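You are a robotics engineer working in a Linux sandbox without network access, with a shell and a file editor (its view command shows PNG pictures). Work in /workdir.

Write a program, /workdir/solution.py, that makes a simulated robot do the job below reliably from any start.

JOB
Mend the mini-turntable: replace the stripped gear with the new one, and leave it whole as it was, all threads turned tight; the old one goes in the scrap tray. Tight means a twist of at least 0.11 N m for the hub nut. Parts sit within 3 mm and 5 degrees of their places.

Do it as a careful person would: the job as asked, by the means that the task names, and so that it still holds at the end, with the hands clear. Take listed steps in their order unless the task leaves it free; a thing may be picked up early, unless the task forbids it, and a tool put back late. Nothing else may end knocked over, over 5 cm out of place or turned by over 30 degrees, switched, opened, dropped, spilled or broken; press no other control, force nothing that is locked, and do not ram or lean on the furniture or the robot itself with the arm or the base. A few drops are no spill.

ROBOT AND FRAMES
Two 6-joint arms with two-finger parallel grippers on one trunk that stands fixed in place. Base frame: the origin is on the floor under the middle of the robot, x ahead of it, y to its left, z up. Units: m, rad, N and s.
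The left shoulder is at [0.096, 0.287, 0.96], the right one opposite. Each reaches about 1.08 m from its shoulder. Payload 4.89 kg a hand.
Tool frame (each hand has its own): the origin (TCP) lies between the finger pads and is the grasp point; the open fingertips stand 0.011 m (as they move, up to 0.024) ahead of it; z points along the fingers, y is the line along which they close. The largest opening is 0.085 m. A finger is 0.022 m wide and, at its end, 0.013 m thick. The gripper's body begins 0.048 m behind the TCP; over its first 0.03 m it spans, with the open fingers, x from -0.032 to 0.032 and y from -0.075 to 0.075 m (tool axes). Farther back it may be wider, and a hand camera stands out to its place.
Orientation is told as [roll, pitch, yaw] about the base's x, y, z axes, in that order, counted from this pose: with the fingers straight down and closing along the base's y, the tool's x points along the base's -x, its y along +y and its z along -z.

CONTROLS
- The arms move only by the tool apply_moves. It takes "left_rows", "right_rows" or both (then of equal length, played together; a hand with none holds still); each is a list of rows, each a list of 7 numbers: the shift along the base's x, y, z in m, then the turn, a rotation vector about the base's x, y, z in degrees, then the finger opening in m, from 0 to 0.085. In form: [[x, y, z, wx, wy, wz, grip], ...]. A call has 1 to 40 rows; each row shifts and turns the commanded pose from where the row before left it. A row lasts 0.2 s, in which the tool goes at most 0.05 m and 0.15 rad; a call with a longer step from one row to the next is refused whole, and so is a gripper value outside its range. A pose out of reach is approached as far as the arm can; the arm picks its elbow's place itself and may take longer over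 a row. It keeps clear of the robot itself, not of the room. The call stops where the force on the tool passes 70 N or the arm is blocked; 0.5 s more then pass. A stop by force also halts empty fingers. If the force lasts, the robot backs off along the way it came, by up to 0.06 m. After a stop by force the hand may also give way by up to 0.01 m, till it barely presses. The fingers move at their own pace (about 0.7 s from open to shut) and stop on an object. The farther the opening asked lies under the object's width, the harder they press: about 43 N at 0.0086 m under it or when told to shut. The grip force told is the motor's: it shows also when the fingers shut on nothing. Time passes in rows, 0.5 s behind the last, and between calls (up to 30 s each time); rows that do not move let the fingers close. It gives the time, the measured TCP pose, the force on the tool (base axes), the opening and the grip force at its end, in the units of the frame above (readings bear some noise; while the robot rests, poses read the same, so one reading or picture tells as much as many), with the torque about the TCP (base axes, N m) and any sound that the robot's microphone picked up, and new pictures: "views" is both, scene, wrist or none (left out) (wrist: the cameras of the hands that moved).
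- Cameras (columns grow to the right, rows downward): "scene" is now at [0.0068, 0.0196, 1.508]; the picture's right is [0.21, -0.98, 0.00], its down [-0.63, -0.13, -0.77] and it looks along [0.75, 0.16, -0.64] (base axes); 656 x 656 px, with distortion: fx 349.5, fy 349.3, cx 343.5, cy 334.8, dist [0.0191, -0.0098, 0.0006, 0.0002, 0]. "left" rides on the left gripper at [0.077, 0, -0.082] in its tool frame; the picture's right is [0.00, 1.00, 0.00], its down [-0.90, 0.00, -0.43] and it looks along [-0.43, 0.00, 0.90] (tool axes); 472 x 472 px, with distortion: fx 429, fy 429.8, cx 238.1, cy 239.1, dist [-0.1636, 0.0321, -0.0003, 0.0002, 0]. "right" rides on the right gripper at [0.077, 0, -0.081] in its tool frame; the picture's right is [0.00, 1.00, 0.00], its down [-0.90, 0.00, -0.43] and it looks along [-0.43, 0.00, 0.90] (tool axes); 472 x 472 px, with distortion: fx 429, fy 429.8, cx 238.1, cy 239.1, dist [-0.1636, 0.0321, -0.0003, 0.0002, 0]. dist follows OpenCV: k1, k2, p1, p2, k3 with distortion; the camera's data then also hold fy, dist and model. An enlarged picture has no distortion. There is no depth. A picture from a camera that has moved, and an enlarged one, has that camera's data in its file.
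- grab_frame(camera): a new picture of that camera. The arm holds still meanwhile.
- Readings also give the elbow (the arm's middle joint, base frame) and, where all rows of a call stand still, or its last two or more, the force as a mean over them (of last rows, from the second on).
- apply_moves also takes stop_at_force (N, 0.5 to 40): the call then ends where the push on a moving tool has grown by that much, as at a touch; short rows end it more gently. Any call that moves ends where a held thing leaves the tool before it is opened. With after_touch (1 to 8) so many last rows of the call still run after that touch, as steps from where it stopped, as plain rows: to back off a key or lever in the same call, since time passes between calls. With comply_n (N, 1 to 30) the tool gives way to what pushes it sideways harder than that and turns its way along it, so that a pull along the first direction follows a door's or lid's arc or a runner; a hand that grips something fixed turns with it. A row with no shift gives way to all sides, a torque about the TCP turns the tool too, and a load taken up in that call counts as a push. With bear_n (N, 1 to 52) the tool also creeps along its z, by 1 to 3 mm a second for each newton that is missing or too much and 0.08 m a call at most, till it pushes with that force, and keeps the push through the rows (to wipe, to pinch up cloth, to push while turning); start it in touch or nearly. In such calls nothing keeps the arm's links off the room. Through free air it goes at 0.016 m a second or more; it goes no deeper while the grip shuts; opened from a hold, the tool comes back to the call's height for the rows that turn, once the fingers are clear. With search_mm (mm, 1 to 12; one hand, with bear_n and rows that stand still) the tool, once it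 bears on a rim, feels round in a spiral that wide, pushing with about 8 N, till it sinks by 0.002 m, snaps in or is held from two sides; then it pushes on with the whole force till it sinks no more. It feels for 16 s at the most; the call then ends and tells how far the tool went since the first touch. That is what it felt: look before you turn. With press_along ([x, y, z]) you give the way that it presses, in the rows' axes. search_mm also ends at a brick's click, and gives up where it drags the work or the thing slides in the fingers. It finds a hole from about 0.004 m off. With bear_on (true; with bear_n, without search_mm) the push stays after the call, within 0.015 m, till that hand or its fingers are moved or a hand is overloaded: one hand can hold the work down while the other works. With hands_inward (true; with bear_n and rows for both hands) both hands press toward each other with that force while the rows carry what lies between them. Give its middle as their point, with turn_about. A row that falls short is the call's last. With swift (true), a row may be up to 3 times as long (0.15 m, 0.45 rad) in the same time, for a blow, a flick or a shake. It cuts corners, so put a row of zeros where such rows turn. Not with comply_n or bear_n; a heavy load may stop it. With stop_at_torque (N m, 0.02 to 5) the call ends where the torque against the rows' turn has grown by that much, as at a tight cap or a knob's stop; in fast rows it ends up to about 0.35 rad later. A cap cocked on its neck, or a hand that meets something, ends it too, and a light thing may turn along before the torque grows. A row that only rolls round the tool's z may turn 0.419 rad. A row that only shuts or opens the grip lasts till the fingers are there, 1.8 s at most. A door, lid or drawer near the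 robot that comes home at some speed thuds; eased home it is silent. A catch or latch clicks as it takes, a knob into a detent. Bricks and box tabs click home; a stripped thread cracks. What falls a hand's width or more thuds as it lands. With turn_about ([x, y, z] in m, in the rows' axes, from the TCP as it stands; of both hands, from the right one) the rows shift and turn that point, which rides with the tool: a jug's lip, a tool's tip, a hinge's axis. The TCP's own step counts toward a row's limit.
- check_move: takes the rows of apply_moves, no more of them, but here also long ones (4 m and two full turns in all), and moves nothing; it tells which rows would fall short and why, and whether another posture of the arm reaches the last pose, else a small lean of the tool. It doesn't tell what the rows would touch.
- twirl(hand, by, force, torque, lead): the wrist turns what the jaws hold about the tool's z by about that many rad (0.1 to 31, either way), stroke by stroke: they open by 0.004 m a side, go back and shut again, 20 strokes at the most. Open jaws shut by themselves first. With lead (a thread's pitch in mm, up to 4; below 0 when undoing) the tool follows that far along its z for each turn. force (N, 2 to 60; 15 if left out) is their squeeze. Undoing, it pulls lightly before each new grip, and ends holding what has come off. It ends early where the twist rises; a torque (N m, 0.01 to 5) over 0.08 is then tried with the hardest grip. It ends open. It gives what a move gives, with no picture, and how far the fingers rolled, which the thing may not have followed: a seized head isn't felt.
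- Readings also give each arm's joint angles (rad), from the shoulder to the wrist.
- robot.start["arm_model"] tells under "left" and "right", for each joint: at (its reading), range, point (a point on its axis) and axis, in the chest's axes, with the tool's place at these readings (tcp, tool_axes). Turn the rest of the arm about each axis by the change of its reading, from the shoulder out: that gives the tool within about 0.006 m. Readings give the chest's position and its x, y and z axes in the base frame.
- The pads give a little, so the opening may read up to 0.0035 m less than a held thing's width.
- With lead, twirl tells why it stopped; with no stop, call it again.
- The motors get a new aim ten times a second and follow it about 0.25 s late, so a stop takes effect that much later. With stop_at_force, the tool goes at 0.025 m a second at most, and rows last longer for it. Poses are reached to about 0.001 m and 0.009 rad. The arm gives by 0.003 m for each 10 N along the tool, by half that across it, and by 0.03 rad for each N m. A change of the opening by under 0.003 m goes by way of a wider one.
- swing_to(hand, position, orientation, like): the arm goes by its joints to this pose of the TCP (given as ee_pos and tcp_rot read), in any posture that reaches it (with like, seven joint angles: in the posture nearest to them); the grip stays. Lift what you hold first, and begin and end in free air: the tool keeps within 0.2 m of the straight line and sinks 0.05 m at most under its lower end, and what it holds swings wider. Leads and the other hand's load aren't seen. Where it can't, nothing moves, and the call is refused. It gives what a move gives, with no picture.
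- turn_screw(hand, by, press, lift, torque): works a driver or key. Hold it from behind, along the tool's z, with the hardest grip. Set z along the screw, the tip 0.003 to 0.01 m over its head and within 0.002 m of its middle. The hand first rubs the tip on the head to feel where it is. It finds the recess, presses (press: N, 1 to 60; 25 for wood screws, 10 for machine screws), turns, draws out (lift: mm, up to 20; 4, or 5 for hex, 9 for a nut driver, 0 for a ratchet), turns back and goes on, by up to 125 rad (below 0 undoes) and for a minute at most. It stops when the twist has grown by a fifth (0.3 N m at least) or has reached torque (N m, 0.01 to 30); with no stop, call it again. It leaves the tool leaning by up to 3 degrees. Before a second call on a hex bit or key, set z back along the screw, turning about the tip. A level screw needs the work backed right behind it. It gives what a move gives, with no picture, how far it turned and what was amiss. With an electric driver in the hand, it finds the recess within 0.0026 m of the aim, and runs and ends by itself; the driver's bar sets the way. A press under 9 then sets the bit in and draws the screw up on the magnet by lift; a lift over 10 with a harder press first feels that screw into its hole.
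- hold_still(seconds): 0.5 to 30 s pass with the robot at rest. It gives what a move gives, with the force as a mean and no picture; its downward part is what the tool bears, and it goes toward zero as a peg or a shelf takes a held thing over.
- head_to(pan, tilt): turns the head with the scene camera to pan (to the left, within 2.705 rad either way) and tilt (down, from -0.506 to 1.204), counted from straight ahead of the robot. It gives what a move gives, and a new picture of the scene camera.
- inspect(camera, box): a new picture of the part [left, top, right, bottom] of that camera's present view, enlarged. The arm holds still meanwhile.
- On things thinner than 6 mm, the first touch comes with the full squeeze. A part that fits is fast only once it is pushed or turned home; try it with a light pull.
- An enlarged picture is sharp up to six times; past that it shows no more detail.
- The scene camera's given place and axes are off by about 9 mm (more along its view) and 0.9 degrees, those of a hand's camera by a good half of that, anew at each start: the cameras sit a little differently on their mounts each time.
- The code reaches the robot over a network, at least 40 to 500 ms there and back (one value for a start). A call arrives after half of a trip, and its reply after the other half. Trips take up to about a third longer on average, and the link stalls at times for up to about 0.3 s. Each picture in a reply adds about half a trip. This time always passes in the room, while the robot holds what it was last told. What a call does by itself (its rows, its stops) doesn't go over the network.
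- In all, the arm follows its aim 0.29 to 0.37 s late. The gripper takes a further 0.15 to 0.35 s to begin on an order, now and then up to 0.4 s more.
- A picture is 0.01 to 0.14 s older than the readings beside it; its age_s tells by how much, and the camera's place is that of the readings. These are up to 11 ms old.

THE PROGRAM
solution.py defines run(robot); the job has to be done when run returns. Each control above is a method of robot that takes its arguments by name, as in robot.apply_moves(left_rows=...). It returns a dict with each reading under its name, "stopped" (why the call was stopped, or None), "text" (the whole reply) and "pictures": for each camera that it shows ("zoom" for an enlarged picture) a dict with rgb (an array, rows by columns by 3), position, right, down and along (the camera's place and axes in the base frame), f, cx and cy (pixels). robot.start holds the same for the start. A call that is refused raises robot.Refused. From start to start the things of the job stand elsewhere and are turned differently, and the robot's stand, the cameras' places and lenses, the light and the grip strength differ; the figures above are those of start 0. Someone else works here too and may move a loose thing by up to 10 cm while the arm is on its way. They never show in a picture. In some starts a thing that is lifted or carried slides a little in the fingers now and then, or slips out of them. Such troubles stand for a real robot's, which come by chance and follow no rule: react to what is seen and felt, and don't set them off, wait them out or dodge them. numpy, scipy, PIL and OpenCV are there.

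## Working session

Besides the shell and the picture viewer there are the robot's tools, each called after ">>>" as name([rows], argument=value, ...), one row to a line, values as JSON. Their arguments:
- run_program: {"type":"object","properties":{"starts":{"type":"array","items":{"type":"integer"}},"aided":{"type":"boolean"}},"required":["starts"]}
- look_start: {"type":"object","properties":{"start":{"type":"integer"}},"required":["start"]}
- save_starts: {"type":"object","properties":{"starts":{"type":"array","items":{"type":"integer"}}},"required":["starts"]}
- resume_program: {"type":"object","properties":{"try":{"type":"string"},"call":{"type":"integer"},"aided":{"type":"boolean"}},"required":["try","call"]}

Start 0 reads:
clock: 0.0
left_ee_pos: [0.5787, 0.4219, 1.0607]
left_tcp_rot: [0.0, 0.0, 0.0]
left_wrist_force: [0.3, -0.2, 0.5]
left_torque: [0.03, 0.0, 0.02]
left_grip_width: 0.0853
left_finger_force: 0.1
left_joint angles: [-0.265, 0.042, 0.0, 1.74, 1.78, 1.571, -0.265]
left_elbow: [0.0779, 0.4157, 1.3867]
right_ee_pos: [0.4728, -0.0384, 1.1179]
right_tcp_rot: [0.0, 0.0, 0.0]
right_wrist_force: [0.1, 1.1, 0.0]
right_torque: [-0.01, 0.02, 0.02]
right_grip_width: 0.0857
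right_finger_force: 0.0
right_joint angles: [0.506, 0.129, 0.0, 1.497, 1.627, 1.571, 0.506]
right_elbow: [0.1027, -0.3881, 1.3837]
chest position: [-0.0, -0.0001, 0.96]
chest axes: [[1.0, -0.0002, 0.0], [0.0002, 1.0, 0.0], [0.0, 0.0, 1.0]]
head pan, tilt: [0.208, 0.7]
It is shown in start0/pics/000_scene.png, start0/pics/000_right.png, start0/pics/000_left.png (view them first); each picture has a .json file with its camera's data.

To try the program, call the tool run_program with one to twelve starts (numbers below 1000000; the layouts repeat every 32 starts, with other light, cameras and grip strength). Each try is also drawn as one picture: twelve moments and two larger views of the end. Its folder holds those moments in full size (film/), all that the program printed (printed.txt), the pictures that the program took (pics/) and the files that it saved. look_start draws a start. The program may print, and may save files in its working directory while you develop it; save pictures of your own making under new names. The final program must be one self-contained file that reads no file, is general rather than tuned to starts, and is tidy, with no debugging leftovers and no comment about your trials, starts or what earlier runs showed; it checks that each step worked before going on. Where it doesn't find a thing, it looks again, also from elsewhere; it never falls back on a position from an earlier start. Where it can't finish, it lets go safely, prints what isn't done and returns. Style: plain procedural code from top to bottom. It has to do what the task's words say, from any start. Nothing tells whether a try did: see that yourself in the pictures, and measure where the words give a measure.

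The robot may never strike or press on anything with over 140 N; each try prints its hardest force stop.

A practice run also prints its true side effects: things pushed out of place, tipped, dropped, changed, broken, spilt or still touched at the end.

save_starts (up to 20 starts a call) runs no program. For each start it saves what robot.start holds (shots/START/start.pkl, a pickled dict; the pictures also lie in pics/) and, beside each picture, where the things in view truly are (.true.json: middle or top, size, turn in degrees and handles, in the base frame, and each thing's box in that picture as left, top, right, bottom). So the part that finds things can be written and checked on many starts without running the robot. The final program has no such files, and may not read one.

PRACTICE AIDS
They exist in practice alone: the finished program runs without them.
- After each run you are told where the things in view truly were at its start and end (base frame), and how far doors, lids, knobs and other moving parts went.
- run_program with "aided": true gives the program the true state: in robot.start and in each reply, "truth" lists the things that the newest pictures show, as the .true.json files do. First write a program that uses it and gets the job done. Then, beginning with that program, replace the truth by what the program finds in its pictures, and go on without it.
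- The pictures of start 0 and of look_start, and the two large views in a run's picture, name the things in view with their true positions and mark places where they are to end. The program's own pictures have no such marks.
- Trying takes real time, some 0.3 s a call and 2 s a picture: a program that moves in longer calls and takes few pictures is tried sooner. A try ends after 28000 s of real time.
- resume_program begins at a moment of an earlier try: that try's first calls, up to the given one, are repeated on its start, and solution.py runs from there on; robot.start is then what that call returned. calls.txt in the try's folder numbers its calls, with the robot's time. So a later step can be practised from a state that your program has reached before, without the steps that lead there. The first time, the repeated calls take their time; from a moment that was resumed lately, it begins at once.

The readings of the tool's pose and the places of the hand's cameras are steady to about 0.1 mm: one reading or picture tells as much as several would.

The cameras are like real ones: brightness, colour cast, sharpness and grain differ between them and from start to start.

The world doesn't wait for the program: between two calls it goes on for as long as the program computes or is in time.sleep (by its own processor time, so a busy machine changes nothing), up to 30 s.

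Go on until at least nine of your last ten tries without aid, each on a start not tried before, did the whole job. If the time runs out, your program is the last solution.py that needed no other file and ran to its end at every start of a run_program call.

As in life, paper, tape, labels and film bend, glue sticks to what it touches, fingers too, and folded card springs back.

```bash
cd /workdir; ls -laR . | head -50; cat start0/pics/*.json; nproc; python3 -V; python3 -c "import cv2, scipy, numpy; print(cv2.__version__, scipy.__version__, numpy.__version__)"
```

```text
.:
total 16
drwxr-xr-x  4 agent agent 4096 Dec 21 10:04 .
drwxr-xr-x 22 root  root  4096 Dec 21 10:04 ..
drwxr-xr-x  2 agent agent 4096 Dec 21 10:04 pics
drwxr-xr-x  3 agent agent 4096 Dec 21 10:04 start0

./pics:
total 8
drwxr-xr-x 2 agent agent 4096 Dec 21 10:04 .
drwxr-xr-x 4 agent agent 4096 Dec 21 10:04 ..

./start0:
total 12
drwxr-xr-x 3 agent agent 4096 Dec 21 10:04 .
drwxr-xr-x 4 agent agent 4096 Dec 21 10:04 ..
drwxr-xr-x 2 agent agent 4096 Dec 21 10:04 pics

./start0/pics:
total 1080
drwxr-xr-x 2 agent agent   4096 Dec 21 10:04 .
drwxr-xr-x 3 agent agent   4096 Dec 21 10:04 ..
-rw-r--r-- 1 agent agent    274 Jan  1  1970 000_left.json
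-rw-r--r-- 1 agent agent 266758 Jan  1  1970 000_left.png
-rw-r--r-- 1 agent agent    275 Jan  1  1970 000_right.json
-rw-r--r-- 1 agent agent 280777 Jan  1  1970 000_right.png
-rw-r--r-- 1 agent agent    274 Jan  1  1970 000_scene.json
-rw-r--r-- 1 agent agent 531346 Jan  1  1970 000_scene.png
{"position": [0.5015, 0.4209, 1.1426], "right": [-0.0002, 1.0, 0.0017], "down": [0.9029, -0.0005, 0.4297], "along": [0.4297, 0.0016, -0.9029], "f": 429.0, "cx": 238.1, "cy": 239.1, "fy": 429.8, "dist": [-0.1636, 0.0321, -0.0003, 0.0002, 0], "model": "radial", "age_s": 0.02}{"position": [0.3959, -0.0395, 1.1989], "right": [-0.0008, 1.0, 0.002], "down": [0.9026, -0.0002, 0.4304], "along": [0.4304, 0.0021, -0.9026], "f": 429.0, "cx": 238.1, "cy": 239.1, "fy": 429.8, "dist": [-0.1636, 0.0321, -0.0003, 0.0002, 0], "model": "radial", "age_s": 0.047}{"position": [0.0068, 0.0196, 1.508], "right": [0.2064, -0.9785, 0.0], "down": [-0.6298, -0.1329, -0.7653], "along": [0.7488, 0.158, -0.6437], "f": 349.5, "cx": 343.5, "cy": 334.8, "fy": 349.3, "dist": [0.0191, -0.0098, 0.0006, 0.0002, 0], "model": "radial", "age_s": 0.023}2
Python 3.13.15
4.12.0 1.16.1 2.3.5
```

View /workdir/start0/pics/000_scene.png

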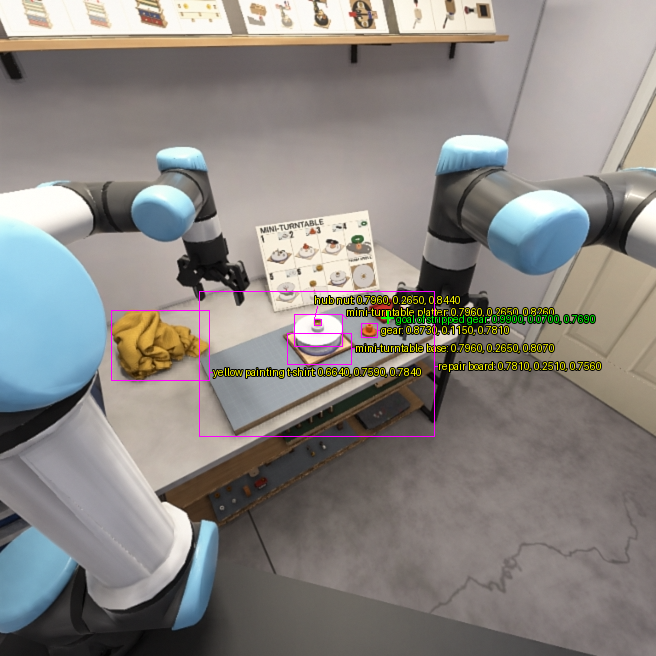

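View /workdir/start0/pics/000_right.png

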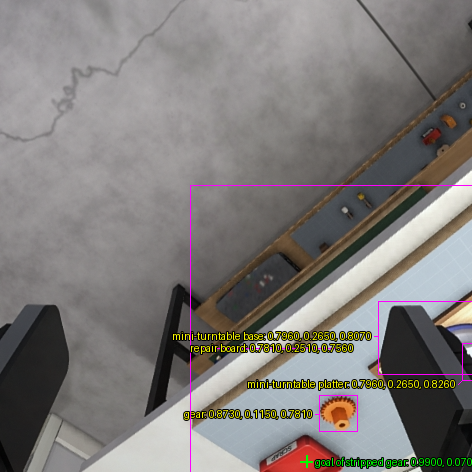

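View /workdir/start0/pics/000_left.png

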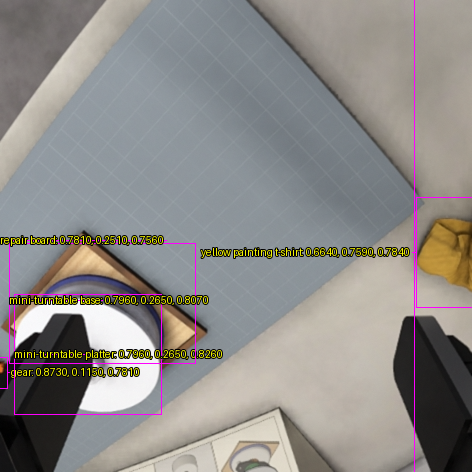

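>>> save_starts(starts=[0,1,2,3,4,5,6,7,8,9,10,11,12,13,14,15])

```text
shots/0: start.pkl, pics/000_scene.true.json, pics/000_right.true.json, pics/000_left.true.json
shots/1: start.pkl, pics/000_scene.true.json, pics/000_right.true.json, pics/000_left.true.json
shots/2: start.pkl, pics/000_scene.true.json, pics/000_right.true.json, pics/000_left.true.json
shots/3: start.pkl, pics/000_scene.true.json, pics/000_right.true.json, pics/000_left.true.json
shots/4: start.pkl, pics/000_scene.true.json, pics/000_right.true.json, pics/000_left.true.json
shots/5: start.pkl, pics/000_scene.true.json, pics/000_right.true.json, pics/000_left.true.json
shots/6: start.pkl, pics/000_scene.true.json, pics/000_right.true.json, pics/000_left.true.json
shots/7: start.pkl, pics/000_scene.true.json, pics/000_right.true.json, pics/000_left.true.json
shots/8: start.pkl, pics/000_scene.true.json, pics/000_right.true.json, pics/000_left.true.json
shots/9: start.pkl, pics/000_scene.true.json, pics/000_right.true.json, pics/000_left.true.json
shots/10: start.pkl, pics/000_scene.true.json, pics/000_right.true.json, pics/000_left.true.json
shots/11: start.pkl, pics/000_scene.true.json, pics/000_right.true.json, pics/000_left.true.json
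shots/12: start.pkl, pics/000_scene.true.json, pics/000_right.true.json, pics/000_left.true.json
shots/13: start.pkl, pics/000_scene.true.json, pics/000_right.true.json, pics/000_left.true.json
shots/14: start.pkl, pics/000_scene.true.json, pics/000_right.true.json, pics/000_left.true.json
shots/15: start.pkl, pics/000_scene.true.json, pics/000_right.true.json, pics/000_left.true.json
```

>>> look_start(start=1)

```text
clock: 0.0
left_ee_pos: [0.5663, 0.2724, 1.1006]
left_tcp_rot: [0.0, 0.0, 0.0]
left_wrist_force: [0.1, 0.8, -0.7]
left_torque: [-0.01, 0.04, -0.01]
left_grip_width: 0.0851
left_finger_force: 0.0
left_joint angles: [0.026, 0.047, 0.0, 1.63, 1.677, 1.571, 0.026]
left_elbow: [0.0811, 0.4108, 1.3843]
right_ee_pos: [0.5818, -0.172, 1.0325]
right_tcp_rot: [0.0, 0.0, 0.0]
right_wrist_force: [-0.4, -0.5, 0.3]
right_torque: [-0.02, 0.0, 0.02]
right_grip_width: 0.0853
right_finger_force: 0.0
right_joint angles: [0.209, 0.197, 0.0, 1.637, 1.834, 1.571, 0.209]
right_elbow: [0.1406, -0.395, 1.3765]
chest position: [-0.0003, -0.0001, 0.9599]
chest axes: [[1.0, -0.0002, 0.0], [0.0002, 1.0, 0.0], [0.0, 0.0, 1.0]]
head pan, tilt: [-0.126, 0.595]
pictures: runs/002_start1/pics/000_scene.png, runs/002_start1/pics/000_right.png, runs/002_start1/pics/000_left.png
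```

>>> save_starts(starts=[16,17,18,19,20,21,22,23,24,25,26,27,28,29,30,31])

```text
shots/16: start.pkl, pics/000_scene.true.json, pics/000_right.true.json, pics/000_left.true.json
shots/17: start.pkl, pics/000_scene.true.json, pics/000_right.true.json, pics/000_left.true.json
shots/18: start.pkl, pics/000_scene.true.json, pics/000_right.true.json, pics/000_left.true.json
shots/19: start.pkl, pics/000_scene.true.json, pics/000_right.true.json, pics/000_left.true.json
shots/20: start.pkl, pics/000_scene.true.json, pics/000_right.true.json, pics/000_left.true.json
shots/21: start.pkl, pics/000_scene.true.json, pics/000_right.true.json, pics/000_left.true.json
shots/22: start.pkl, pics/000_scene.true.json, pics/000_right.true.json, pics/000_left.true.json
shots/23: start.pkl, pics/000_scene.true.json, pics/000_right.true.json, pics/000_left.true.json
shots/24: start.pkl, pics/000_scene.true.json, pics/000_right.true.json, pics/000_left.true.json
shots/25: start.pkl, pics/000_scene.true.json, pics/000_right.true.json, pics/000_left.true.json
shots/26: start.pkl, pics/000_scene.true.json, pics/000_right.true.json, pics/000_left.true.json
shots/27: start.pkl, pics/000_scene.true.json, pics/000_right.true.json, pics/000_left.true.json
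shots/28: start.pkl, pics/000_scene.true.json, pics/000_right.true.json, pics/000_left.true.json
shots/29: start.pkl, pics/000_scene.true.json, pics/000_right.true.json, pics/000_left.true.json
shots/30: start.pkl, pics/000_scene.true.json, pics/000_right.true.json, pics/000_left.true.json
shots/31: start.pkl, pics/000_scene.true.json, pics/000_right.true.json, pics/000_left.true.json
```

```bash
cd /workdir; ls -R shots/0 runs; cat shots/0/pics/000_scene.true.json; python3 -c "
import pickle
s=pickle.load(open('shots/0/start.pkl','rb'))
for k,v in s.items():
    if k=='pictures':
        for c,p in v.items(): print(c,{a:(b if a!='rgb' else b.shape) for a,b in p.items()})
    else: print(k,':',v)
"
```

```text
runs:
002_start1

runs/002_start1:
pics

runs/002_start1/pics:
000_left.json
000_left.png
000_right.json
000_right.png
000_scene.json
000_scene.png

shots/0:
pics
start.pkl

shots/0/pics:
000_left.json
000_left.png
000_left.true.json
000_right.json
000_right.png
000_right.true.json
000_scene.json
000_scene.png
000_scene.true.json
{"time_s": 0.0, "things": [{"name": "gear", "centre": [0.873, 0.115, 0.781], "size": [0.051, 0.051, 0.032], "yaw": 114.0, "tilt": 0, "foot_top_z": [0.765, 0.797], "box": [361, 323, 377, 337]}, {"name": "mini-turntable platter", "centre": [0.796, 0.265, 0.826], "size": [0.15, 0.15, 0.022], "yaw": -45.0, "tilt": 0, "foot_top_z": [0.815, 0.836], "box": [294, 314, 342, 346]}, {"name": "hub nut", "centre": [0.796, 0.265, 0.844], "size": [0.024, 0.024, 0.014], "yaw": -45.0, "tilt": 0, "foot_top_z": [0.837, 0.851], "box": [314, 319, 321, 325]}, {"name": "scrap tray", "top": [0.99, 0.07, 0.769], "size": [0.094, 0.084], "yaw": -45.0}, {"name": "mini-turntable base", "centre": [0.796, 0.265, 0.807], "size": [0.152, 0.152, 0.084], "yaw": -45.0, "tilt":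 0, "foot_top_z": [0.765, 0.849], "box": [287, 333, 351, 364]}, {"name": "repair board", "centre": [0.781, 0.251, 0.756], "size": [0.68, 0.3, 0.033], "yaw": -45.0, "tilt": 0, "foot_top_z": [0.74, 0.773], "box": [199, 291, 434, 436]}, {"name": "yellow painting t-shirt", "centre": [0.664, 0.759, 0.784], "corners": [[0.656, 0.858, 0.802], [0.55, 0.746, 0.743], [0.723, 0.61, 0.747], [0.796, 0.748, 0.742]], "top_z": 0.884, "box": [111, 310, 209, 380]}]}stopped : None
text : clock: 0.0
left_ee_pos: [0.5787, 0.4219, 1.0607]
left_tcp_rot: [0.0, 0.0, 0.0]
left_wrist_force: [0.3, -0.2, 0.5]
left_torque: [0.03, 0.0, 0.02]
left_grip_width: 0.0853
left_finger_force: 0.1
left_joint angles: [-0.265, 0.042, 0.0, 1.74, 1.78, 1.571, -0.265]
left_elbow: [0.0779, 0.4157, 1.3867]
right_ee_pos: [0.4728, -0.0384, 1.1179]
right_tcp_rot: [0.0, 0.0, 0.0]
right_wrist_force: [0.1, 1.1, 0.0]
right_torque: [-0.01, 0.02, 0.02]
right_grip_width: 0.0857
right_finger_force: 0.0
right_joint angles: [0.506, 0.129, 0.0, 1.497, 1.627, 1.571, 0.506]
right_elbow: [0.1027, -0.3881, 1.3837]
chest position: [-0.0, -0.0001, 0.96]
chest axes: [[1.0, -0.0002, 0.0], [0.0002, 1.0, 0.0], [0.0, 0.0, 1.0]]
head pan, tilt: [0.208, 0.7]
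clock : 0.0
left_ee_pos : [0.5787, 0.4219, 1.0607]
left_tcp_rot : [0.0, 0.0, 0.0]
left_wrist_force : [0.3, -0.2, 0.5]
left_torque : [0.03, 0.0, 0.02]
left_grip_width : 0.0853
left_finger_force : 0.1
left_joint angles : [-0.265, 0.042, 0.0, 1.74, 1.78, 1.571, -0.265]
left_elbow : [0.0779, 0.4157, 1.3867]
right_ee_pos : [0.4728, -0.0384, 1.1179]
right_tcp_rot : [0.0, 0.0, 0.0]
right_wrist_force : [0.1, 1.1, 0.0]
right_torque : [-0.01, 0.02, 0.02]
right_grip_width : 0.0857
right_finger_force : 0.0
right_joint angles : [0.506, 0.129, 0.0, 1.497, 1.627, 1.571, 0.506]
right_elbow : [0.1027, -0.3881, 1.3837]
chest position : [-0.0, -0.0001, 0.96]
chest axes : [[1.0, -0.0002, 0.0], [0.0002, 1.0, 0.0], [0.0, 0.0, 1.0]]
head pan, tilt : [0.208, 0.7]
scene {'position': array([0.0068, 0.0196, 1.508 ]), 'right': array([ 0.2064, -0.9785,  0.    ]), 'down': array([-0.6298, -0.1329, -0.7653]), 'along': array([ 0.7488,  0.158 , -0.6437]), 'f': 349.5, 'cx': 343.5, 'cy': 334.8, 'fy': 349.3, 'dist': array([ 0.0191, -0.0098,  0.0006,  0.0002,  0.    ]), 'model': 'radial', 'age_s': 0.023, 'rgb': (656, 656, 3)}
right {'position': array([ 0.3959, -0.0395,  1.1989]), 'right': array([-8.e-04,  1.e+00,  2.e-03]), 'down': array([ 9.026e-01, -2.000e-04,  4.304e-01]), 'along': array([ 0.4304,  0.0021, -0.9026]), 'f': 429.0, 'cx': 238.1, 'cy': 239.1, 'fy': 429.8, 'dist': array([-0.1636,  0.0321, -0.0003,  0.0002,  0.    ]), 'model': 'radial', 'age_s': 0.047, 'rgb': (472, 472, 3)}
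left {'position': array([0.5015, 0.4209, 1.1426]), 'right': array([-2.0e-04,  1.0e+00,  1.7e-03]), 'down': array([ 9.029e-01, -5.000e-04,  4.297e-01]), 'along': array([ 0.4297,  0.0016, -0.9029]), 'f': 429.0, 'cx': 238.1, 'cy': 239.1, 'fy': 429.8, 'dist': array([-0.1636,  0.0321, -0.0003,  0.0002,  0.    ]), 'model': 'radial', 'age_s': 0.02, 'rgb': (472, 472, 3)}
arm_model : {'left': {'at': [-0.26512, 0.04119, 0.0, 1.73974, 1.78111, 1.5708, -0.26529], 'range': [[-2.96706, 2.96706], [-1.65806, 1.95477], [0.0, 0.0], [0.03491, 2.86234], [-1.15192, 4.76475], [-2.96706, 2.96706], [-3.05433, 3.05433]], 'point': [[0.06, 0.42, 0.0], [0.0962, 0.2868, 0.0], [0.0962, 0.2868, 0.0], [0.0788, 0.4178, 0.4246], [0.4487, 0.5183, 0.3428], [0.482, 0.3957, 0.3428], [0.5785, 0.4219, 0.2428]], 'axis': [[0.0, 0.0, -1.0], [-0.2619, 0.9651, 0.0], [0.0, 0.0, 0.0], [-0.2619, 0.9651, 0.0], [0.2619, -0.9651, 0.0], [0.9651, 0.2619, 0.0001], [-0.0001, 0.0, 1.0]], 'slides': [False, False, False, False, False, False, False], 'tcp': [0.5785, 0.4219, 0.1008], 'tool_axes': [[-1.0, 0.0002, -0.0001], [0.0002, 1.0, 0.0], [0.0001, 0.0, -1.0]]}, 'right': {'at': [0.50562, 0.12846, 0.0, 1.49767, 1.62682, 1.57097, 0.50562], 'range': [[-2.96706, 2.96706], [-1.65806, 1.95477], [0.0, 0.0], [0.03491, 2.86234], [-1.15192, 4.76475], [-2.96706, 2.96706], [-3.05433, 3.05433]], 'point': [[0.06, -0.42, 0.0], [-0.0068, -0.2993, 0.0], [-0.0068, -0.2993, 0.0], [0.1042, -0.3875, 0.4215], [0.4466, -0.1979, 0.3999], [0.3851, -0.0868, 0.3999], [0.4727, -0.0384, 0.2999]], 'axis': [[0.0, 0.0, 1.0], [-0.4844, 0.8748, 0.0], [0.0, 0.0, 0.0], [-0.4844, 0.8748, 0.0], [0.4844, -0.8748, 0.0], [-0.8748, -0.4844, -0.0008], [0.0008, 0.0003, -1.0]], 'slides': [False, False, False, False, False, False, False], 'tcp': [0.4728, -0.0383, 0.1579],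 'tool_axes': [[-1.0, 0.0, -0.0008], [0.0, 1.0, 0.0003], [0.0008, 0.0003, -1.0]]}}
```

View /workdir/runs/002_start1/pics/000_scene.png

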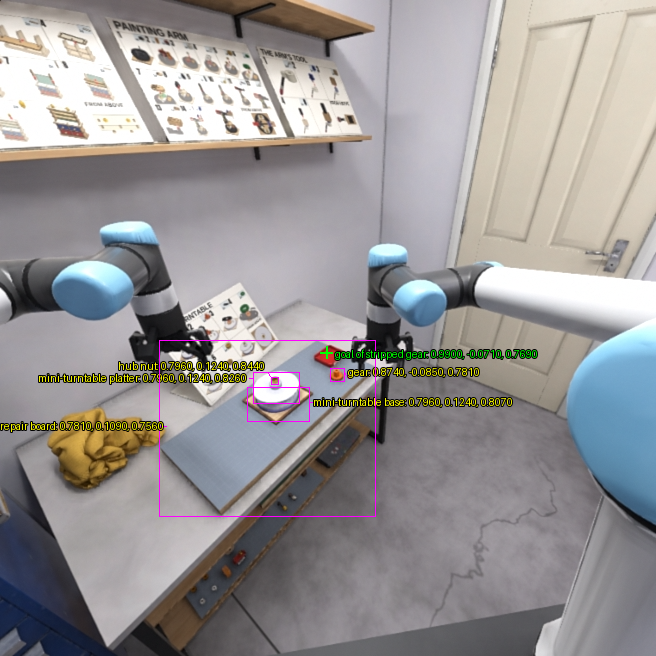

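```bash
cd /workdir; python3 -c "
import json,pickle
for i in range(32):
    th={}
    for c in ['left','right','scene']:
        for t in json.load(open(f'shots/{i}/pics/000_{c}.true.json'))['things']: th[t['name']]=t
    s=pickle.load(open(f'shots/{i}/start.pkl','rb'))
    print(i,'head',s['head pan, tilt'],'L',s['left_ee_pos'],'R',s['right_ee_pos'])
    for n,t in th.items():
        print('    ',n,t.get('centre',t.get('top')),t.get('size'),t.get('yaw'),t.get('foot_top_z'))
" | head -300
```

```text
0 head [0.208, 0.7] L [0.5787, 0.4219, 1.0607] R [0.4728, -0.0384, 1.1179]
     gear [0.873, 0.115, 0.781] [0.051, 0.051, 0.032] 114.0 [0.765, 0.797]
     mini-turntable platter [0.796, 0.265, 0.826] [0.15, 0.15, 0.022] -45.0 [0.815, 0.836]
     hub nut [0.796, 0.265, 0.844] [0.024, 0.024, 0.014] -45.0 [0.837, 0.851]
     scrap tray [0.99, 0.07, 0.769] [0.094, 0.084] -45.0 None
     mini-turntable base [0.796, 0.265, 0.807] [0.152, 0.152, 0.084] -45.0 [0.765, 0.849]
     repair board [0.781, 0.251, 0.756] [0.68, 0.3, 0.033] -45.0 [0.74, 0.773]
     yellow painting t-shirt [0.664, 0.759, 0.784] None None None
1 head [-0.126, 0.595] L [0.5663, 0.2724, 1.1006] R [0.5818, -0.172, 1.0325]
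     gear [0.874, -0.085, 0.781] [0.051, 0.051, 0.032] 144.0 [0.765, 0.797]
     mini-turntable platter [0.796, 0.124, 0.826] [0.15, 0.15, 0.022] -45.0 [0.815, 0.836]
     hub nut [0.796, 0.124, 0.844] [0.024, 0.024, 0.014] -45.0 [0.837, 0.851]
     scrap tray [0.99, -0.071, 0.769] [0.094, 0.084] -45.0 None
     mini-turntable base [0.796, 0.124, 0.807] [0.152, 0.152, 0.084] -45.0 [0.765, 0.849]
     repair board [0.781, 0.109, 0.756] [0.68, 0.3, 0.033] -45.0 [0.74, 0.773]
2 head [0.01, 0.6] L [0.6016, 0.5008, 1.129] R [0.5532, -0.0906, 1.0348]
     gear [0.703, 0.116, 0.781] [0.051, 0.051, 0.032] 148.0 [0.765, 0.797]
     mini-turntable platter [0.76, 0.23, 0.826] [0.15, 0.15, 0.022] -45.0 [0.815, 0.836]
     hub nut [0.76, 0.23, 0.844] [0.024, 0.024, 0.014] -45.0 [0.837, 0.851]
     scrap tray [0.955, 0.035, 0.769] [0.094, 0.084] -45.0 None
     yellow painting t-shirt [0.629, 0.724, 0.784] None None None
3 head [-0.038, 0.819] L [0.6404, 0.4241, 1.1059] R [0.5455, -0.1286, 1.0431]
     gear [0.767, 0.047, 0.781] [0.051, 0.051, 0.032] 158.0 [0.765, 0.797]
     mini-turntable platter [0.831, 0.159, 0.826] [0.15, 0.15, 0.022] -45.0 [0.815, 0.836]
     hub nut [0.831, 0.159, 0.844] [0.024, 0.024, 0.014] -45.0 [0.837, 0.851]
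     scrap tray [0.907, -0.09, 0.769] [0.094, 0.084] -52.0 None
     yellow painting t-shirt [0.7, 0.653, 0.784] None None None
4 head [-0.644, 0.836] L [0.4724, -0.0417, 1.1276] R [0.5255, -0.5734, 1.1342]
     gear [0.479, -0.527, 0.781] [0.051, 0.051, 0.032] 170.0 [0.765, 0.797]
     mini-turntable platter [0.6, -0.425, 0.826] [0.15, 0.15, 0.022] -90.0 [0.815, 0.836]
     hub nut [0.6, -0.425, 0.844] [0.024, 0.024, 0.014] -90.0 [0.837, 0.851]
     scrap tray [0.595, -0.585, 0.776] [0.1, 0.09, 0.022] 10.0 [0.765, 0.787]
     mini-turntable base [0.6, -0.425, 0.807] [0.152, 0.152, 0.084] -90.0 [0.765, 0.849]
     repair board [0.58, -0.425, 0.756] [0.68, 0.3, 0.033] -90.0 [0.74, 0.773]
5 head [-0.648, 0.82] L [0.5602, -0.0226, 1.0813] R [0.3771, -0.567, 1.0633]
     gear [0.427, -0.433, 0.781] [0.051, 0.051, 0.032] -14.0 [0.765, 0.797]
     mini-turntable platter [0.55, -0.425, 0.826] [0.15, 0.15, 0.022] -90.0 [0.815, 0.836]
     hub nut [0.55, -0.425, 0.844] [0.024, 0.024, 0.014] -90.0 [0.837, 0.851]
     scrap tray [0.518, -0.622, 0.776] [0.1, 0.09, 0.022] -79.0 [0.765, 0.787]
     mini-turntable base [0.55, -0.425, 0.807] [0.152, 0.152, 0.084] -90.0 [0.765, 0.849]
     repair board [0.53, -0.425, 0.756] [0.68, 0.3, 0.033] -90.0 [0.74, 0.773]
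     yellow painting t-shirt [0.807, 0.018, 0.784] None None None
6 head [-0.065, 0.735] L [0.5617, 0.3109, 1.082] R [0.5977, -0.1902, 1.1137]
     gear [0.769, -0.101, 0.781] [0.051, 0.051, 0.032] -1.0 [0.765, 0.797]
     mini-turntable platter [0.796, 0.053, 0.826] [0.15, 0.15, 0.022] -45.0 [0.815, 0.836]
     hub nut [0.796, 0.053, 0.844] [0.024, 0.024, 0.014] -45.0 [0.837, 0.851]
     scrap tray [0.88, -0.166, 0.776] [0.1, 0.09, 0.022] -109.0 [0.765, 0.787]
     yellow painting t-shirt [0.664, 0.547, 0.784] None None None
7 head [-0.138, 0.735] L [0.5885, 0.254, 1.076] R [0.5312, -0.1791, 1.1079]
     gear [0.78, -0.121, 0.781] [0.051, 0.051, 0.032] -41.0 [0.765, 0.797]
     mini-turntable platter [0.796, 0.053, 0.826] [0.15, 0.15, 0.022] -45.0 [0.815, 0.836]
     hub nut [0.796, 0.053, 0.844] [0.024, 0.024, 0.014] -45.0 [0.837, 0.851]
     scrap tray [0.9, -0.072, 0.769] [0.094, 0.084] 8.0 None
     mini-turntable base [0.796, 0.053, 0.807] [0.152, 0.152, 0.084] -45.0 [0.765, 0.849]
     yellow painting t-shirt [0.664, 0.547, 0.784] None None None
     repair board [0.781, 0.039, 0.756] [0.68, 0.3, 0.033] -45.0 [0.74, 0.773]
8 head [-0.037, 0.639] L [0.5801, 0.321, 1.1032] R [0.5991, -0.2182, 1.1269]
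     gear [0.821, -0.067, 0.781] [0.051, 0.051, 0.032] -107.0 [0.765, 0.797]
     mini-turntable platter [0.76, 0.159, 0.826] [0.15, 0.15, 0.022] -45.0 [0.815, 0.836]
     hub nut [0.76, 0.159, 0.844] [0.024, 0.024, 0.014] -45.0 [0.837, 0.851]
     scrap tray [0.955, -0.036, 0.769] [0.094, 0.084] -45.0 None
     mini-turntable base [0.76, 0.159, 0.807] [0.152, 0.152, 0.084] -45.0 [0.765, 0.849]
     repair board [0.746, 0.145, 0.756] [0.68, 0.3, 0.033] -45.0 [0.74, 0.773]
9 head [-0.073, 0.504] L [0.5307, 0.1802, 1.039] R [0.5476, -0.2798, 1.0951]
     gear [0.83, -0.18, 0.781] [0.051, 0.051, 0.032] -49.0 [0.765, 0.797]
     mini-turntable platter [0.796, 0.053, 0.826] [0.15, 0.15, 0.022] -45.0 [0.815, 0.836]
     hub nut [0.796, 0.053, 0.844] [0.024, 0.024, 0.014] -45.0 [0.837, 0.851]
     scrap tray [0.99, -0.142, 0.769] [0.094, 0.084] -45.0 None
     mini-turntable base [0.796, 0.053, 0.807] [0.152, 0.152, 0.084] -45.0 [0.765, 0.849]
     repair board [0.781, 0.039, 0.756] [0.68, 0.3, 0.033] -45.0 [0.74, 0.773]
10 head [-0.01, 0.724] L [0.6037, 0.3228, 1.0617] R [0.5359, -0.1643, 1.0828]
     gear [0.839, -0.107, 0.781] [0.051, 0.051, 0.032] -137.0 [0.765, 0.797]
     mini-turntable platter [0.796, 0.124, 0.826] [0.15, 0.15, 0.022] -45.0 [0.815, 0.836]
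     hub nut [0.796, 0.124, 0.844] [0.024, 0.024, 0.014] -45.0 [0.837, 0.851]
     scrap tray [0.99, -0.071, 0.769] [0.094, 0.084] -45.0 None
     mini-turntable base [0.796, 0.124, 0.807] [0.152, 0.152, 0.084] -45.0 [0.765, 0.849]
     yellow painting t-shirt [0.664, 0.618, 0.784] None None None
     repair board [0.781, 0.109, 0.756] [0.68, 0.3, 0.033] -45.0 [0.74, 0.773]
11 head [-0.178, 0.738] L [0.5779, 0.2762, 1.0269] R [0.5162, -0.2184, 1.0967]
     gear [0.88, 0.017, 0.781] [0.051, 0.051, 0.032] 113.0 [0.765, 0.797]
     mini-turntable platter [0.76, 0.088, 0.826] [0.15, 0.15, 0.022] -45.0 [0.815, 0.836]
     hub nut [0.76, 0.088, 0.844] [0.024, 0.024, 0.014] -45.0 [0.837, 0.851]
     scrap tray [0.816, -0.089, 0.769] [0.094, 0.084] -47.0 None
     mini-turntable base [0.76, 0.088, 0.807] [0.152, 0.152, 0.084] -45.0 [0.765, 0.849]
     repair board [0.746, 0.074, 0.756] [0.68, 0.3, 0.033] -45.0 [0.74, 0.773]
     yellow painting t-shirt [0.629, 0.583, 0.784] None None None
12 head [0.264, 0.723] L [0.4898, 0.3539, 1.091] R [0.5583, -0.05, 1.0741]
     gear [0.807, -0.024, 0.781] [0.051, 0.051, 0.032] -27.0 [0.765, 0.797]
     mini-turntable platter [0.76, 0.23, 0.826] [0.15, 0.15, 0.022] -45.0 [0.815, 0.836]
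     hub nut [0.76, 0.23, 0.844] [0.024, 0.024, 0.014] -45.0 [0.837, 0.851]
     scrap tray [0.866, 0.069, 0.776] [0.1, 0.09, 0.022] -57.0 [0.765, 0.787]
     mini-turntable base [0.76, 0.23, 0.807] [0.152, 0.152, 0.084] -45.0 [0.765, 0.849]
     repair board [0.746, 0.216, 0.756] [0.68, 0.3, 0.033] -45.0 [0.74, 0.773]
13 head [0.082, 0.712] L [0.5096, 0.3581, 1.0682] R [0.551, -0.103, 1.1277]
     gear [0.888, 0.062, 0.781] [0.051, 0.051, 0.032] 37.0 [0.765, 0.797]
     mini-turntable platter [0.76, 0.159, 0.826] [0.15, 0.15, 0.022] -45.0 [0.815, 0.836]
     hub nut [0.76, 0.159, 0.844] [0.024, 0.024, 0.014] -45.0 [0.837, 0.851]
     scrap tray [0.955, -0.036, 0.769] [0.094, 0.084] -45.0 None
     yellow painting t-shirt [0.629, 0.653, 0.784] None None None
     mini-turntable base [0.76, 0.159, 0.807] [0.152, 0.152, 0.084] -45.0 [0.765, 0.849]
     repair board [0.746, 0.145, 0.756] [0.68, 0.3, 0.033] -45.0 [0.74, 0.773]
14 head [0.079, 0.504] L [0.6715, 0.319, 1.063] R [0.5541, -0.2406, 1.0343]
     gear [0.835, -0.115, 0.781] [0.051, 0.051, 0.032] 3.0 [0.765, 0.797]
     mini-turntable platter [0.831, 0.088, 0.826] [0.15, 0.15, 0.022] -45.0 [0.815, 0.836]
     hub nut [0.831, 0.088, 0.844] [0.024, 0.024, 0.014] -45.0 [0.837, 0.851]
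     scrap tray [0.934, -0.056, 0.769] [0.094, 0.084] 40.0 None
     yellow painting t-shirt [0.7, 0.583, 0.784] None None None
     mini-turntable base [0.831, 0.088, 0.807] [0.152, 0.152, 0.084] -45.0 [0.765, 0.849]
     repair board [0.817, 0.074, 0.756] [0.68, 0.3, 0.033] -45.0 [0.74, 0.773]
15 head [0.305, 0.487] L [0.6597, 0.3186, 1.0345] R [0.5644, -0.2003, 1.0302]
     gear [0.88, -0.007, 0.781] [0.051, 0.051, 0.032] 28.0 [0.765, 0.797]
     mini-turntable platter [0.796, 0.124, 0.826] [0.15, 0.15, 0.022] -45.0 [0.815, 0.836]
     hub nut [0.796, 0.124, 0.844] [0.024, 0.024, 0.014] -45.0 [0.837, 0.851]
     scrap tray [0.99, -0.071, 0.769] [0.094, 0.084] -45.0 None
     mini-turntable base [0.796, 0.124, 0.807] [0.152, 0.152, 0.084] -45.0 [0.765, 0.849]
     repair board [0.781, 0.109, 0.756] [0.68, 0.3, 0.033] -45.0 [0.74, 0.773]
     yellow painting t-shirt [0.664, 0.618, 0.784] None None None
     turntable leaflet [1.004, 0.359, 0.873] [0.42, 0.193, 0.265] -63.0 [0.74, 1.005]
16 head [-0.599, 0.785] L [0.4672, -0.0816, 1.0661] R [0.4604, -0.5416, 1.1272]
     gear [0.458, -0.487, 0.781] [0.051, 0.051, 0.032] -157.0 [0.765, 0.797]
     mini-turntable platter [0.6, -0.375, 0.826] [0.15, 0.15, 0.022] -90.0 [0.815, 0.836]
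     hub nut [0.6, -0.375, 0.844] [0.024, 0.024, 0.014] -90.0 [0.837, 0.851]
     scrap tray [0.611, -0.525, 0.776] [0.1, 0.09, 0.022] 9.0 [0.765, 0.787]
     mini-turntable base [0.6, -0.375, 0.807] [0.152, 0.152, 0.084] -90.0 [0.765, 0.849]
     repair board [0.58, -0.375, 0.756] [0.68, 0.3, 0.033] -90.0 [0.74, 0.773]
17 head [0.188, 0.724] L [0.5571, 0.3465, 1.0446] R [0.5594, -0.036, 1.0406]
     gear [0.828, 0.003, 0.781] [0.051, 0.051, 0.032] 33.0 [0.765, 0.797]
     mini-turntable platter [0.76, 0.23, 0.826] [0.15, 0.15, 0.022] -45.0 [0.815, 0.836]
     hub nut [0.76, 0.23, 0.844] [0.024, 0.024, 0.014] -45.0 [0.837, 0.851]
     scrap tray [0.873, 0.148, 0.769] [0.094, 0.084] -134.0 None
     mini-turntable base [0.76, 0.23, 0.807] [0.152, 0.152, 0.084] -45.0 [0.765, 0.849]
     repair board [0.746, 0.216, 0.756] [0.68, 0.3, 0.033] -45.0 [0.74, 0.773]
18 head [0.267, 0.648] L [0.5269, 0.2929, 1.0342] R [0.6015, -0.3152, 1.0488]
     gear [0.856, -0.072, 0.781] [0.051, 0.051, 0.032] -173.0 [0.765, 0.797]
     mini-turntable platter [0.796, 0.053, 0.826] [0.15, 0.15, 0.022] -45.0 [0.815, 0.836]
     hub nut [0.796, 0.053, 0.844] [0.024, 0.024, 0.014] -45.0 [0.837, 0.851]
     scrap tray [0.99, -0.142, 0.769] [0.094, 0.084] -45.0 None
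     yellow painting t-shirt [0.664, 0.547, 0.784] None None None
     mini-turntable base [0.796, 0.053, 0.807] [0.152, 0.152, 0.084] -45.0 [0.765, 0.849]
19 head [-0.141, 0.813] L [0.6141, 0.2493, 1.0383] R [0.5947, -0.2435, 1.0502]
     gear [0.846, -0.103, 0.781] [0.051, 0.051, 0.032] -135.0 [0.765, 0.797]
     mini-turntable platter [0.866, 0.053, 0.826] [0.15, 0.15, 0.022] -45.0 [0.815, 0.836]
     hub nut [0.866, 0.053, 0.844] [0.024, 0.024, 0.014] -45.0 [0.837, 0.851]
     scrap tray [1.061, -0.142, 0.769] [0.094, 0.084] -45.0 None
     yellow painting t-shirt [0.735, 0.547, 0.784] None None None
     mini-turntable base [0.866, 0.053, 0.807] [0.152, 0.152, 0.084] -45.0 [0.765, 0.849]
     repair board [0.852, 0.039, 0.756] [0.68, 0.3, 0.033] -45.0 [0.74, 0.773]
20 head [0.152, 0.546] L [0.4906, 0.3515, 1.1329] R [0.5547, -0.0805, 1.1164]
     gear [0.895, 0.106, 0.781] [0.051, 0.051, 0.032] -72.0 [0.765, 0.797]
     mini-turntable platter [0.831, 0.23, 0.826] [0.15, 0.15, 0.022] -45.0 [0.815, 0.836]
     hub nut [0.831, 0.23, 0.844] [0.024, 0.024, 0.014] -45.0 [0.837, 0.851]
     scrap tray [0.966, 0.015, 0.769] [0.094, 0.084] 64.0 None
21 head [-0.099, 0.611] L [0.5828, 0.2878, 1.0848] R [0.5901, -0.1987, 1.0876]
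     gear [0.867, -0.197, 0.781] [0.051, 0.051, 0.032] 73.0 [0.765, 0.797]
     mini-turntable platter [0.796, 0.053, 0.826] [0.15, 0.15, 0.022] -45.0 [0.815, 0.836]
     hub nut [0.796, 0.053, 0.844] [0.024, 0.024, 0.014] -45.0 [0.837, 0.851]
     scrap tray [0.99, -0.142, 0.769] [0.094, 0.084] -45.0 None
     yellow painting t-shirt [0.664, 0.547, 0.784] None None None
     mini-turntable base [0.796, 0.053, 0.807] [0.152, 0.152, 0.084] -45.0 [0.765, 0.849]
22 head [0.086, 0.508] L [0.5926, 0.5296, 1.0436] R [0.5878, -0.1165, 1.0698]
     gear [0.785, 0.085, 0.781] [0.051, 0.051, 0.032] 44.0 [0.765, 0.797]
     mini-turntable platter [0.831, 0.23, 0.826] [0.15, 0.15, 0.022] -45.0 [0.815, 0.836]
     hub nut [0.831, 0.23, 0.844] [0.024, 0.024, 0.014] -45.0 [0.837, 0.851]
     scrap tray [0.965, 0.131, 0.769] [0.094, 0.084] 47.0 None
     yellow painting t-shirt [0.7, 0.724, 0.784] None None None
23 head [0.353, 0.654] L [0.4834, 0.4052, 1.0892] R [0.5524, -0.0957, 1.0467]
     gear [0.894, 0.03, 0.781] [0.051, 0.051, 0.032] -11.0 [0.765, 0.797]
     mini-turntable platter [0.796, 0.265, 0.826] [0.15, 0.15, 0.022] -45.0 [0.815, 0.836]
     hub nut [0.796, 0.265, 0.844] [0.024, 0.024, 0.014] -45.0 [0.837, 0.851]
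     scrap tray [0.99, 0.07, 0.769] [0.094, 0.084] -45.0 None
24 head [-0.124, 0.709] L [0.5344, 0.1694, 1.0632] R [0.5901, -0.2498, 1.0411]
     gear [0.846, -0.162, 0.781] [0.051, 0.051, 0.032] -50.0 [0.765, 0.797]
     mini-turntable platter [0.796, 0.053, 0.826] [0.15, 0.15, 0.022] -45.0 [0.815, 0.836]
     hub nut [0.796, 0.053, 0.844] [0.024, 0.024, 0.014] -45.0 [0.837, 0.851]
     scrap tray [0.99, -0.142, 0.769] [0.094, 0.084] -45.0 None
     mini-turntable base [0.796, 0.053, 0.807] [0.152, 0.152, 0.084] -45.0 [0.765, 0.849]
     repair board [0.781, 0.039, 0.756] [0.68, 0.3, 0.033] -45.0 [0.74, 0.773]
25 head [0.225, 0.614] L [0.6418, 0.3277, 1.0924] R [0.5509, -0.1042, 1.0663]
     gear [0.865, -0.085, 0.781] [0.051, 0.051, 0.032] 59.0 [0.765, 0.797]
     mini-turntable platter [0.831, 0.159, 0.826] [0.15, 0.15, 0.022] -45.0 [0.815, 0.836]
     hub nut [0.831, 0.159, 0.844] [0.024, 0.024, 0.014] -45.0 [0.837, 0.851]
     scrap tray [0.956, 0.024, 0.769] [0.094, 0.084] -62.0 None
     mini-turntable base [0.831, 0.159, 0.807] [0.152, 0.152, 0.084] -45.0 [0.765, 0.849]
     repair board [0.817, 0.145, 0.756] [0.68, 0.3, 0.033] -45.0 [0.74, 0.773]
26 head [0.038, 0.901] L [0.5292, 0.394, 1.0762] R [0.5472, -0.1222, 1.0491]
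     gear [0.733, 0.047, 0.781] [0.051, 0.051, 0.032] 48.0 [0.765, 0.797]
     mini-turntable platter [0.796, 0.194, 0.826] [0.15, 0.15, 0.022] -45.0 [0.815, 0.836]
     hub nut [0.796, 0.194, 0.844] [0.024, 0.024, 0.014] -45.0 [0.837, 0.851]
     scrap tray [0.906, 0.087, 0.769] [0.094, 0.084] 125.0 None
     yellow painting t-shirt [0.664, 0.689, 0.784] None None None
     mini-turntable base [0.796, 0.194, 0.807] [0.152, 0.152, 0.084] -45.0 [0.765, 0.849]
27 head [0.002, 0.628] L [0.6494, 0.2508, 1.0498] R [0.6325, -0.2691, 1.0525]
     gear [0.848, -0.207, 0.781] [0.051, 0.051, 0.032] 59.0 [0.765, 0.797]
     mini-turntable platter [0.796, 0.053, 0.826] [0.15, 0.15, 0.022] -45.0 [0.815, 0.836]
     hub nut [0.796, 0.053, 0.844] [0.024, 0.024, 0.014] -45.0 [0.837, 0.851]
     scrap tray [0.921, -0.083, 0.776] [0.1, 0.09, 0.022] 3.0 [0.765, 0.787]
     mini-turntable base [0.796, 0.053, 0.807] [0.152, 0.152, 0.084] -45.0 [0.765, 0.849]
     repair board [0.781, 0.039, 0.756] [0.68, 0.3, 0.033] -45.0 [0.74, 0.773]
     yellow painting t-shirt [0.664, 0.547, 0.784] None None None
     turntable leaflet [0.981, 0.343, 0.873] [0.42, 0.193, 0.265] -45.0 [0.74, 1.005]
28 head [0.227, 0.531] L [0.5353, 0.27, 1.0509] R [0.5967, -0.1696, 1.1208]
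     gear [0.854, -0.051, 0.781] [0.051, 0.051, 0.032] -140.0 [0.765, 0.797]
     mini-turntable platter [0.796, 0.194, 0.826] [0.15, 0.15, 0.022] -45.0 [0.815, 0.836]
     hub nut [0.796, 0.194, 0.844] [0.024, 0.024, 0.014] -45.0 [0.837, 0.851]
     scrap tray [0.99, 0.0, 0.769] [0.094, 0.084] -45.0 None
     mini-turntable base [0.796, 0.194, 0.807] [0.152, 0.152, 0.084] -45.0 [0.765, 0.849]
     repair board [0.781, 0.18, 0.756] [0.68, 0.3, 0.033] -45.0 [0.74, 0.773]
29 head [0.248, 0.827] L [0.5745, 0.4439, 1.1254] R [0.5492, -0.1125, 1.0572]
     gear [0.82, -0.011, 0.781] [0.051, 0.051, 0.032] 149.0 [0.765, 0.797]
     mini-turntable platter [0.796, 0.194, 0.826] [0.15, 0.15, 0.022] -45.0 [0.815, 0.836]
     hub nut [0.796, 0.194, 0.844] [0.024, 0.024, 0.014] -45.0 [0.837, 0.851]
     scrap tray [0.905, 0.083, 0.769] [0.094, 0.084] -116.0 None
     yellow painting t-shirt [0.664, 0.689, 0.784] None None None
30 head [0.091, 0.744] L [0.5081, 0.237, 1.0463] R [0.6033, -0.1889, 1.0963]
     gear [0.785, -0.019, 0.781] [0.051, 0.051, 0.032] 23.0 [0.765, 0.797]
     mini-turntable platter [0.76, 0.159, 0.826] [0.15, 0.15, 0.022] -45.0 [0.815, 0.836]
     hub nut [0.76, 0.159, 0.844] [0.024, 0.024, 0.014] -45.0 [0.837, 0.851]
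     scrap tray [0.876, -0.084, 0.776] [0.1, 0.09, 0.022] 73.0 [0.765, 0.787]
     mini-turntable base [0.76, 0.159, 0.807] [0.152, 0.152, 0.084] -45.0 [0.765, 0.849]
     repair board [0.746, 0.145, 0.756] [0.68, 0.3, 0.033] -45.0 [0.74, 0.773]
31 head [-0.03, 0.754] L [0.5155, 0.2198, 1.1057] R [0.5581, -0.2435, 1.057]
     gear [0.812, -0.068, 0.781] [0.051, 0.051, 0.032] 82.0 [0.765, 0.797]
     mini-turntable platter [0.76, 0.088, 0.826] [0.15, 0.15, 0.022] -45.0 [0.815, 0.836]
     hub nut [0.76, 0.088, 0.844] [0.024, 0.024, 0.014] -45.0 [0.837, 0.851]
     scrap tray [0.955, -0.106, 0.769] [0.094, 0.084] -45.0 None
     mini-turntable base [0.76, 0.088, 0.807] [0.152, 0.152, 0.084] -45.0 [0.765, 0.849]
     repair board [0.746, 0.074, 0.756] [0.68, 0.3, 0.033] -45.0 [0.74, 0.773]
```

```bash
cd /workdir; mkdir -p v; python3 -c "
import pickle,cv2,numpy as np
for k in range(2):
    ims=[]
    for i in range(16*k,16*k+16):
        s=pickle.load(open(f'shots/{i}/start.pkl','rb'))
        im=s['pictures']['scene']['rgb'][:,:,::-1].copy()
        im=cv2.resize(im,(480,480),interpolation=cv2.INTER_AREA)
        cv2.putText(im,str(i),(10,30),0,1,(0,0,255),2)
        ims.append(im)
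    cv2.imwrite(f'v/all{k}.png',np.vstack([np.hstack(ims[j*4:j*4+4]) for j in range(4)]))
"
```

```text
(no output)
```

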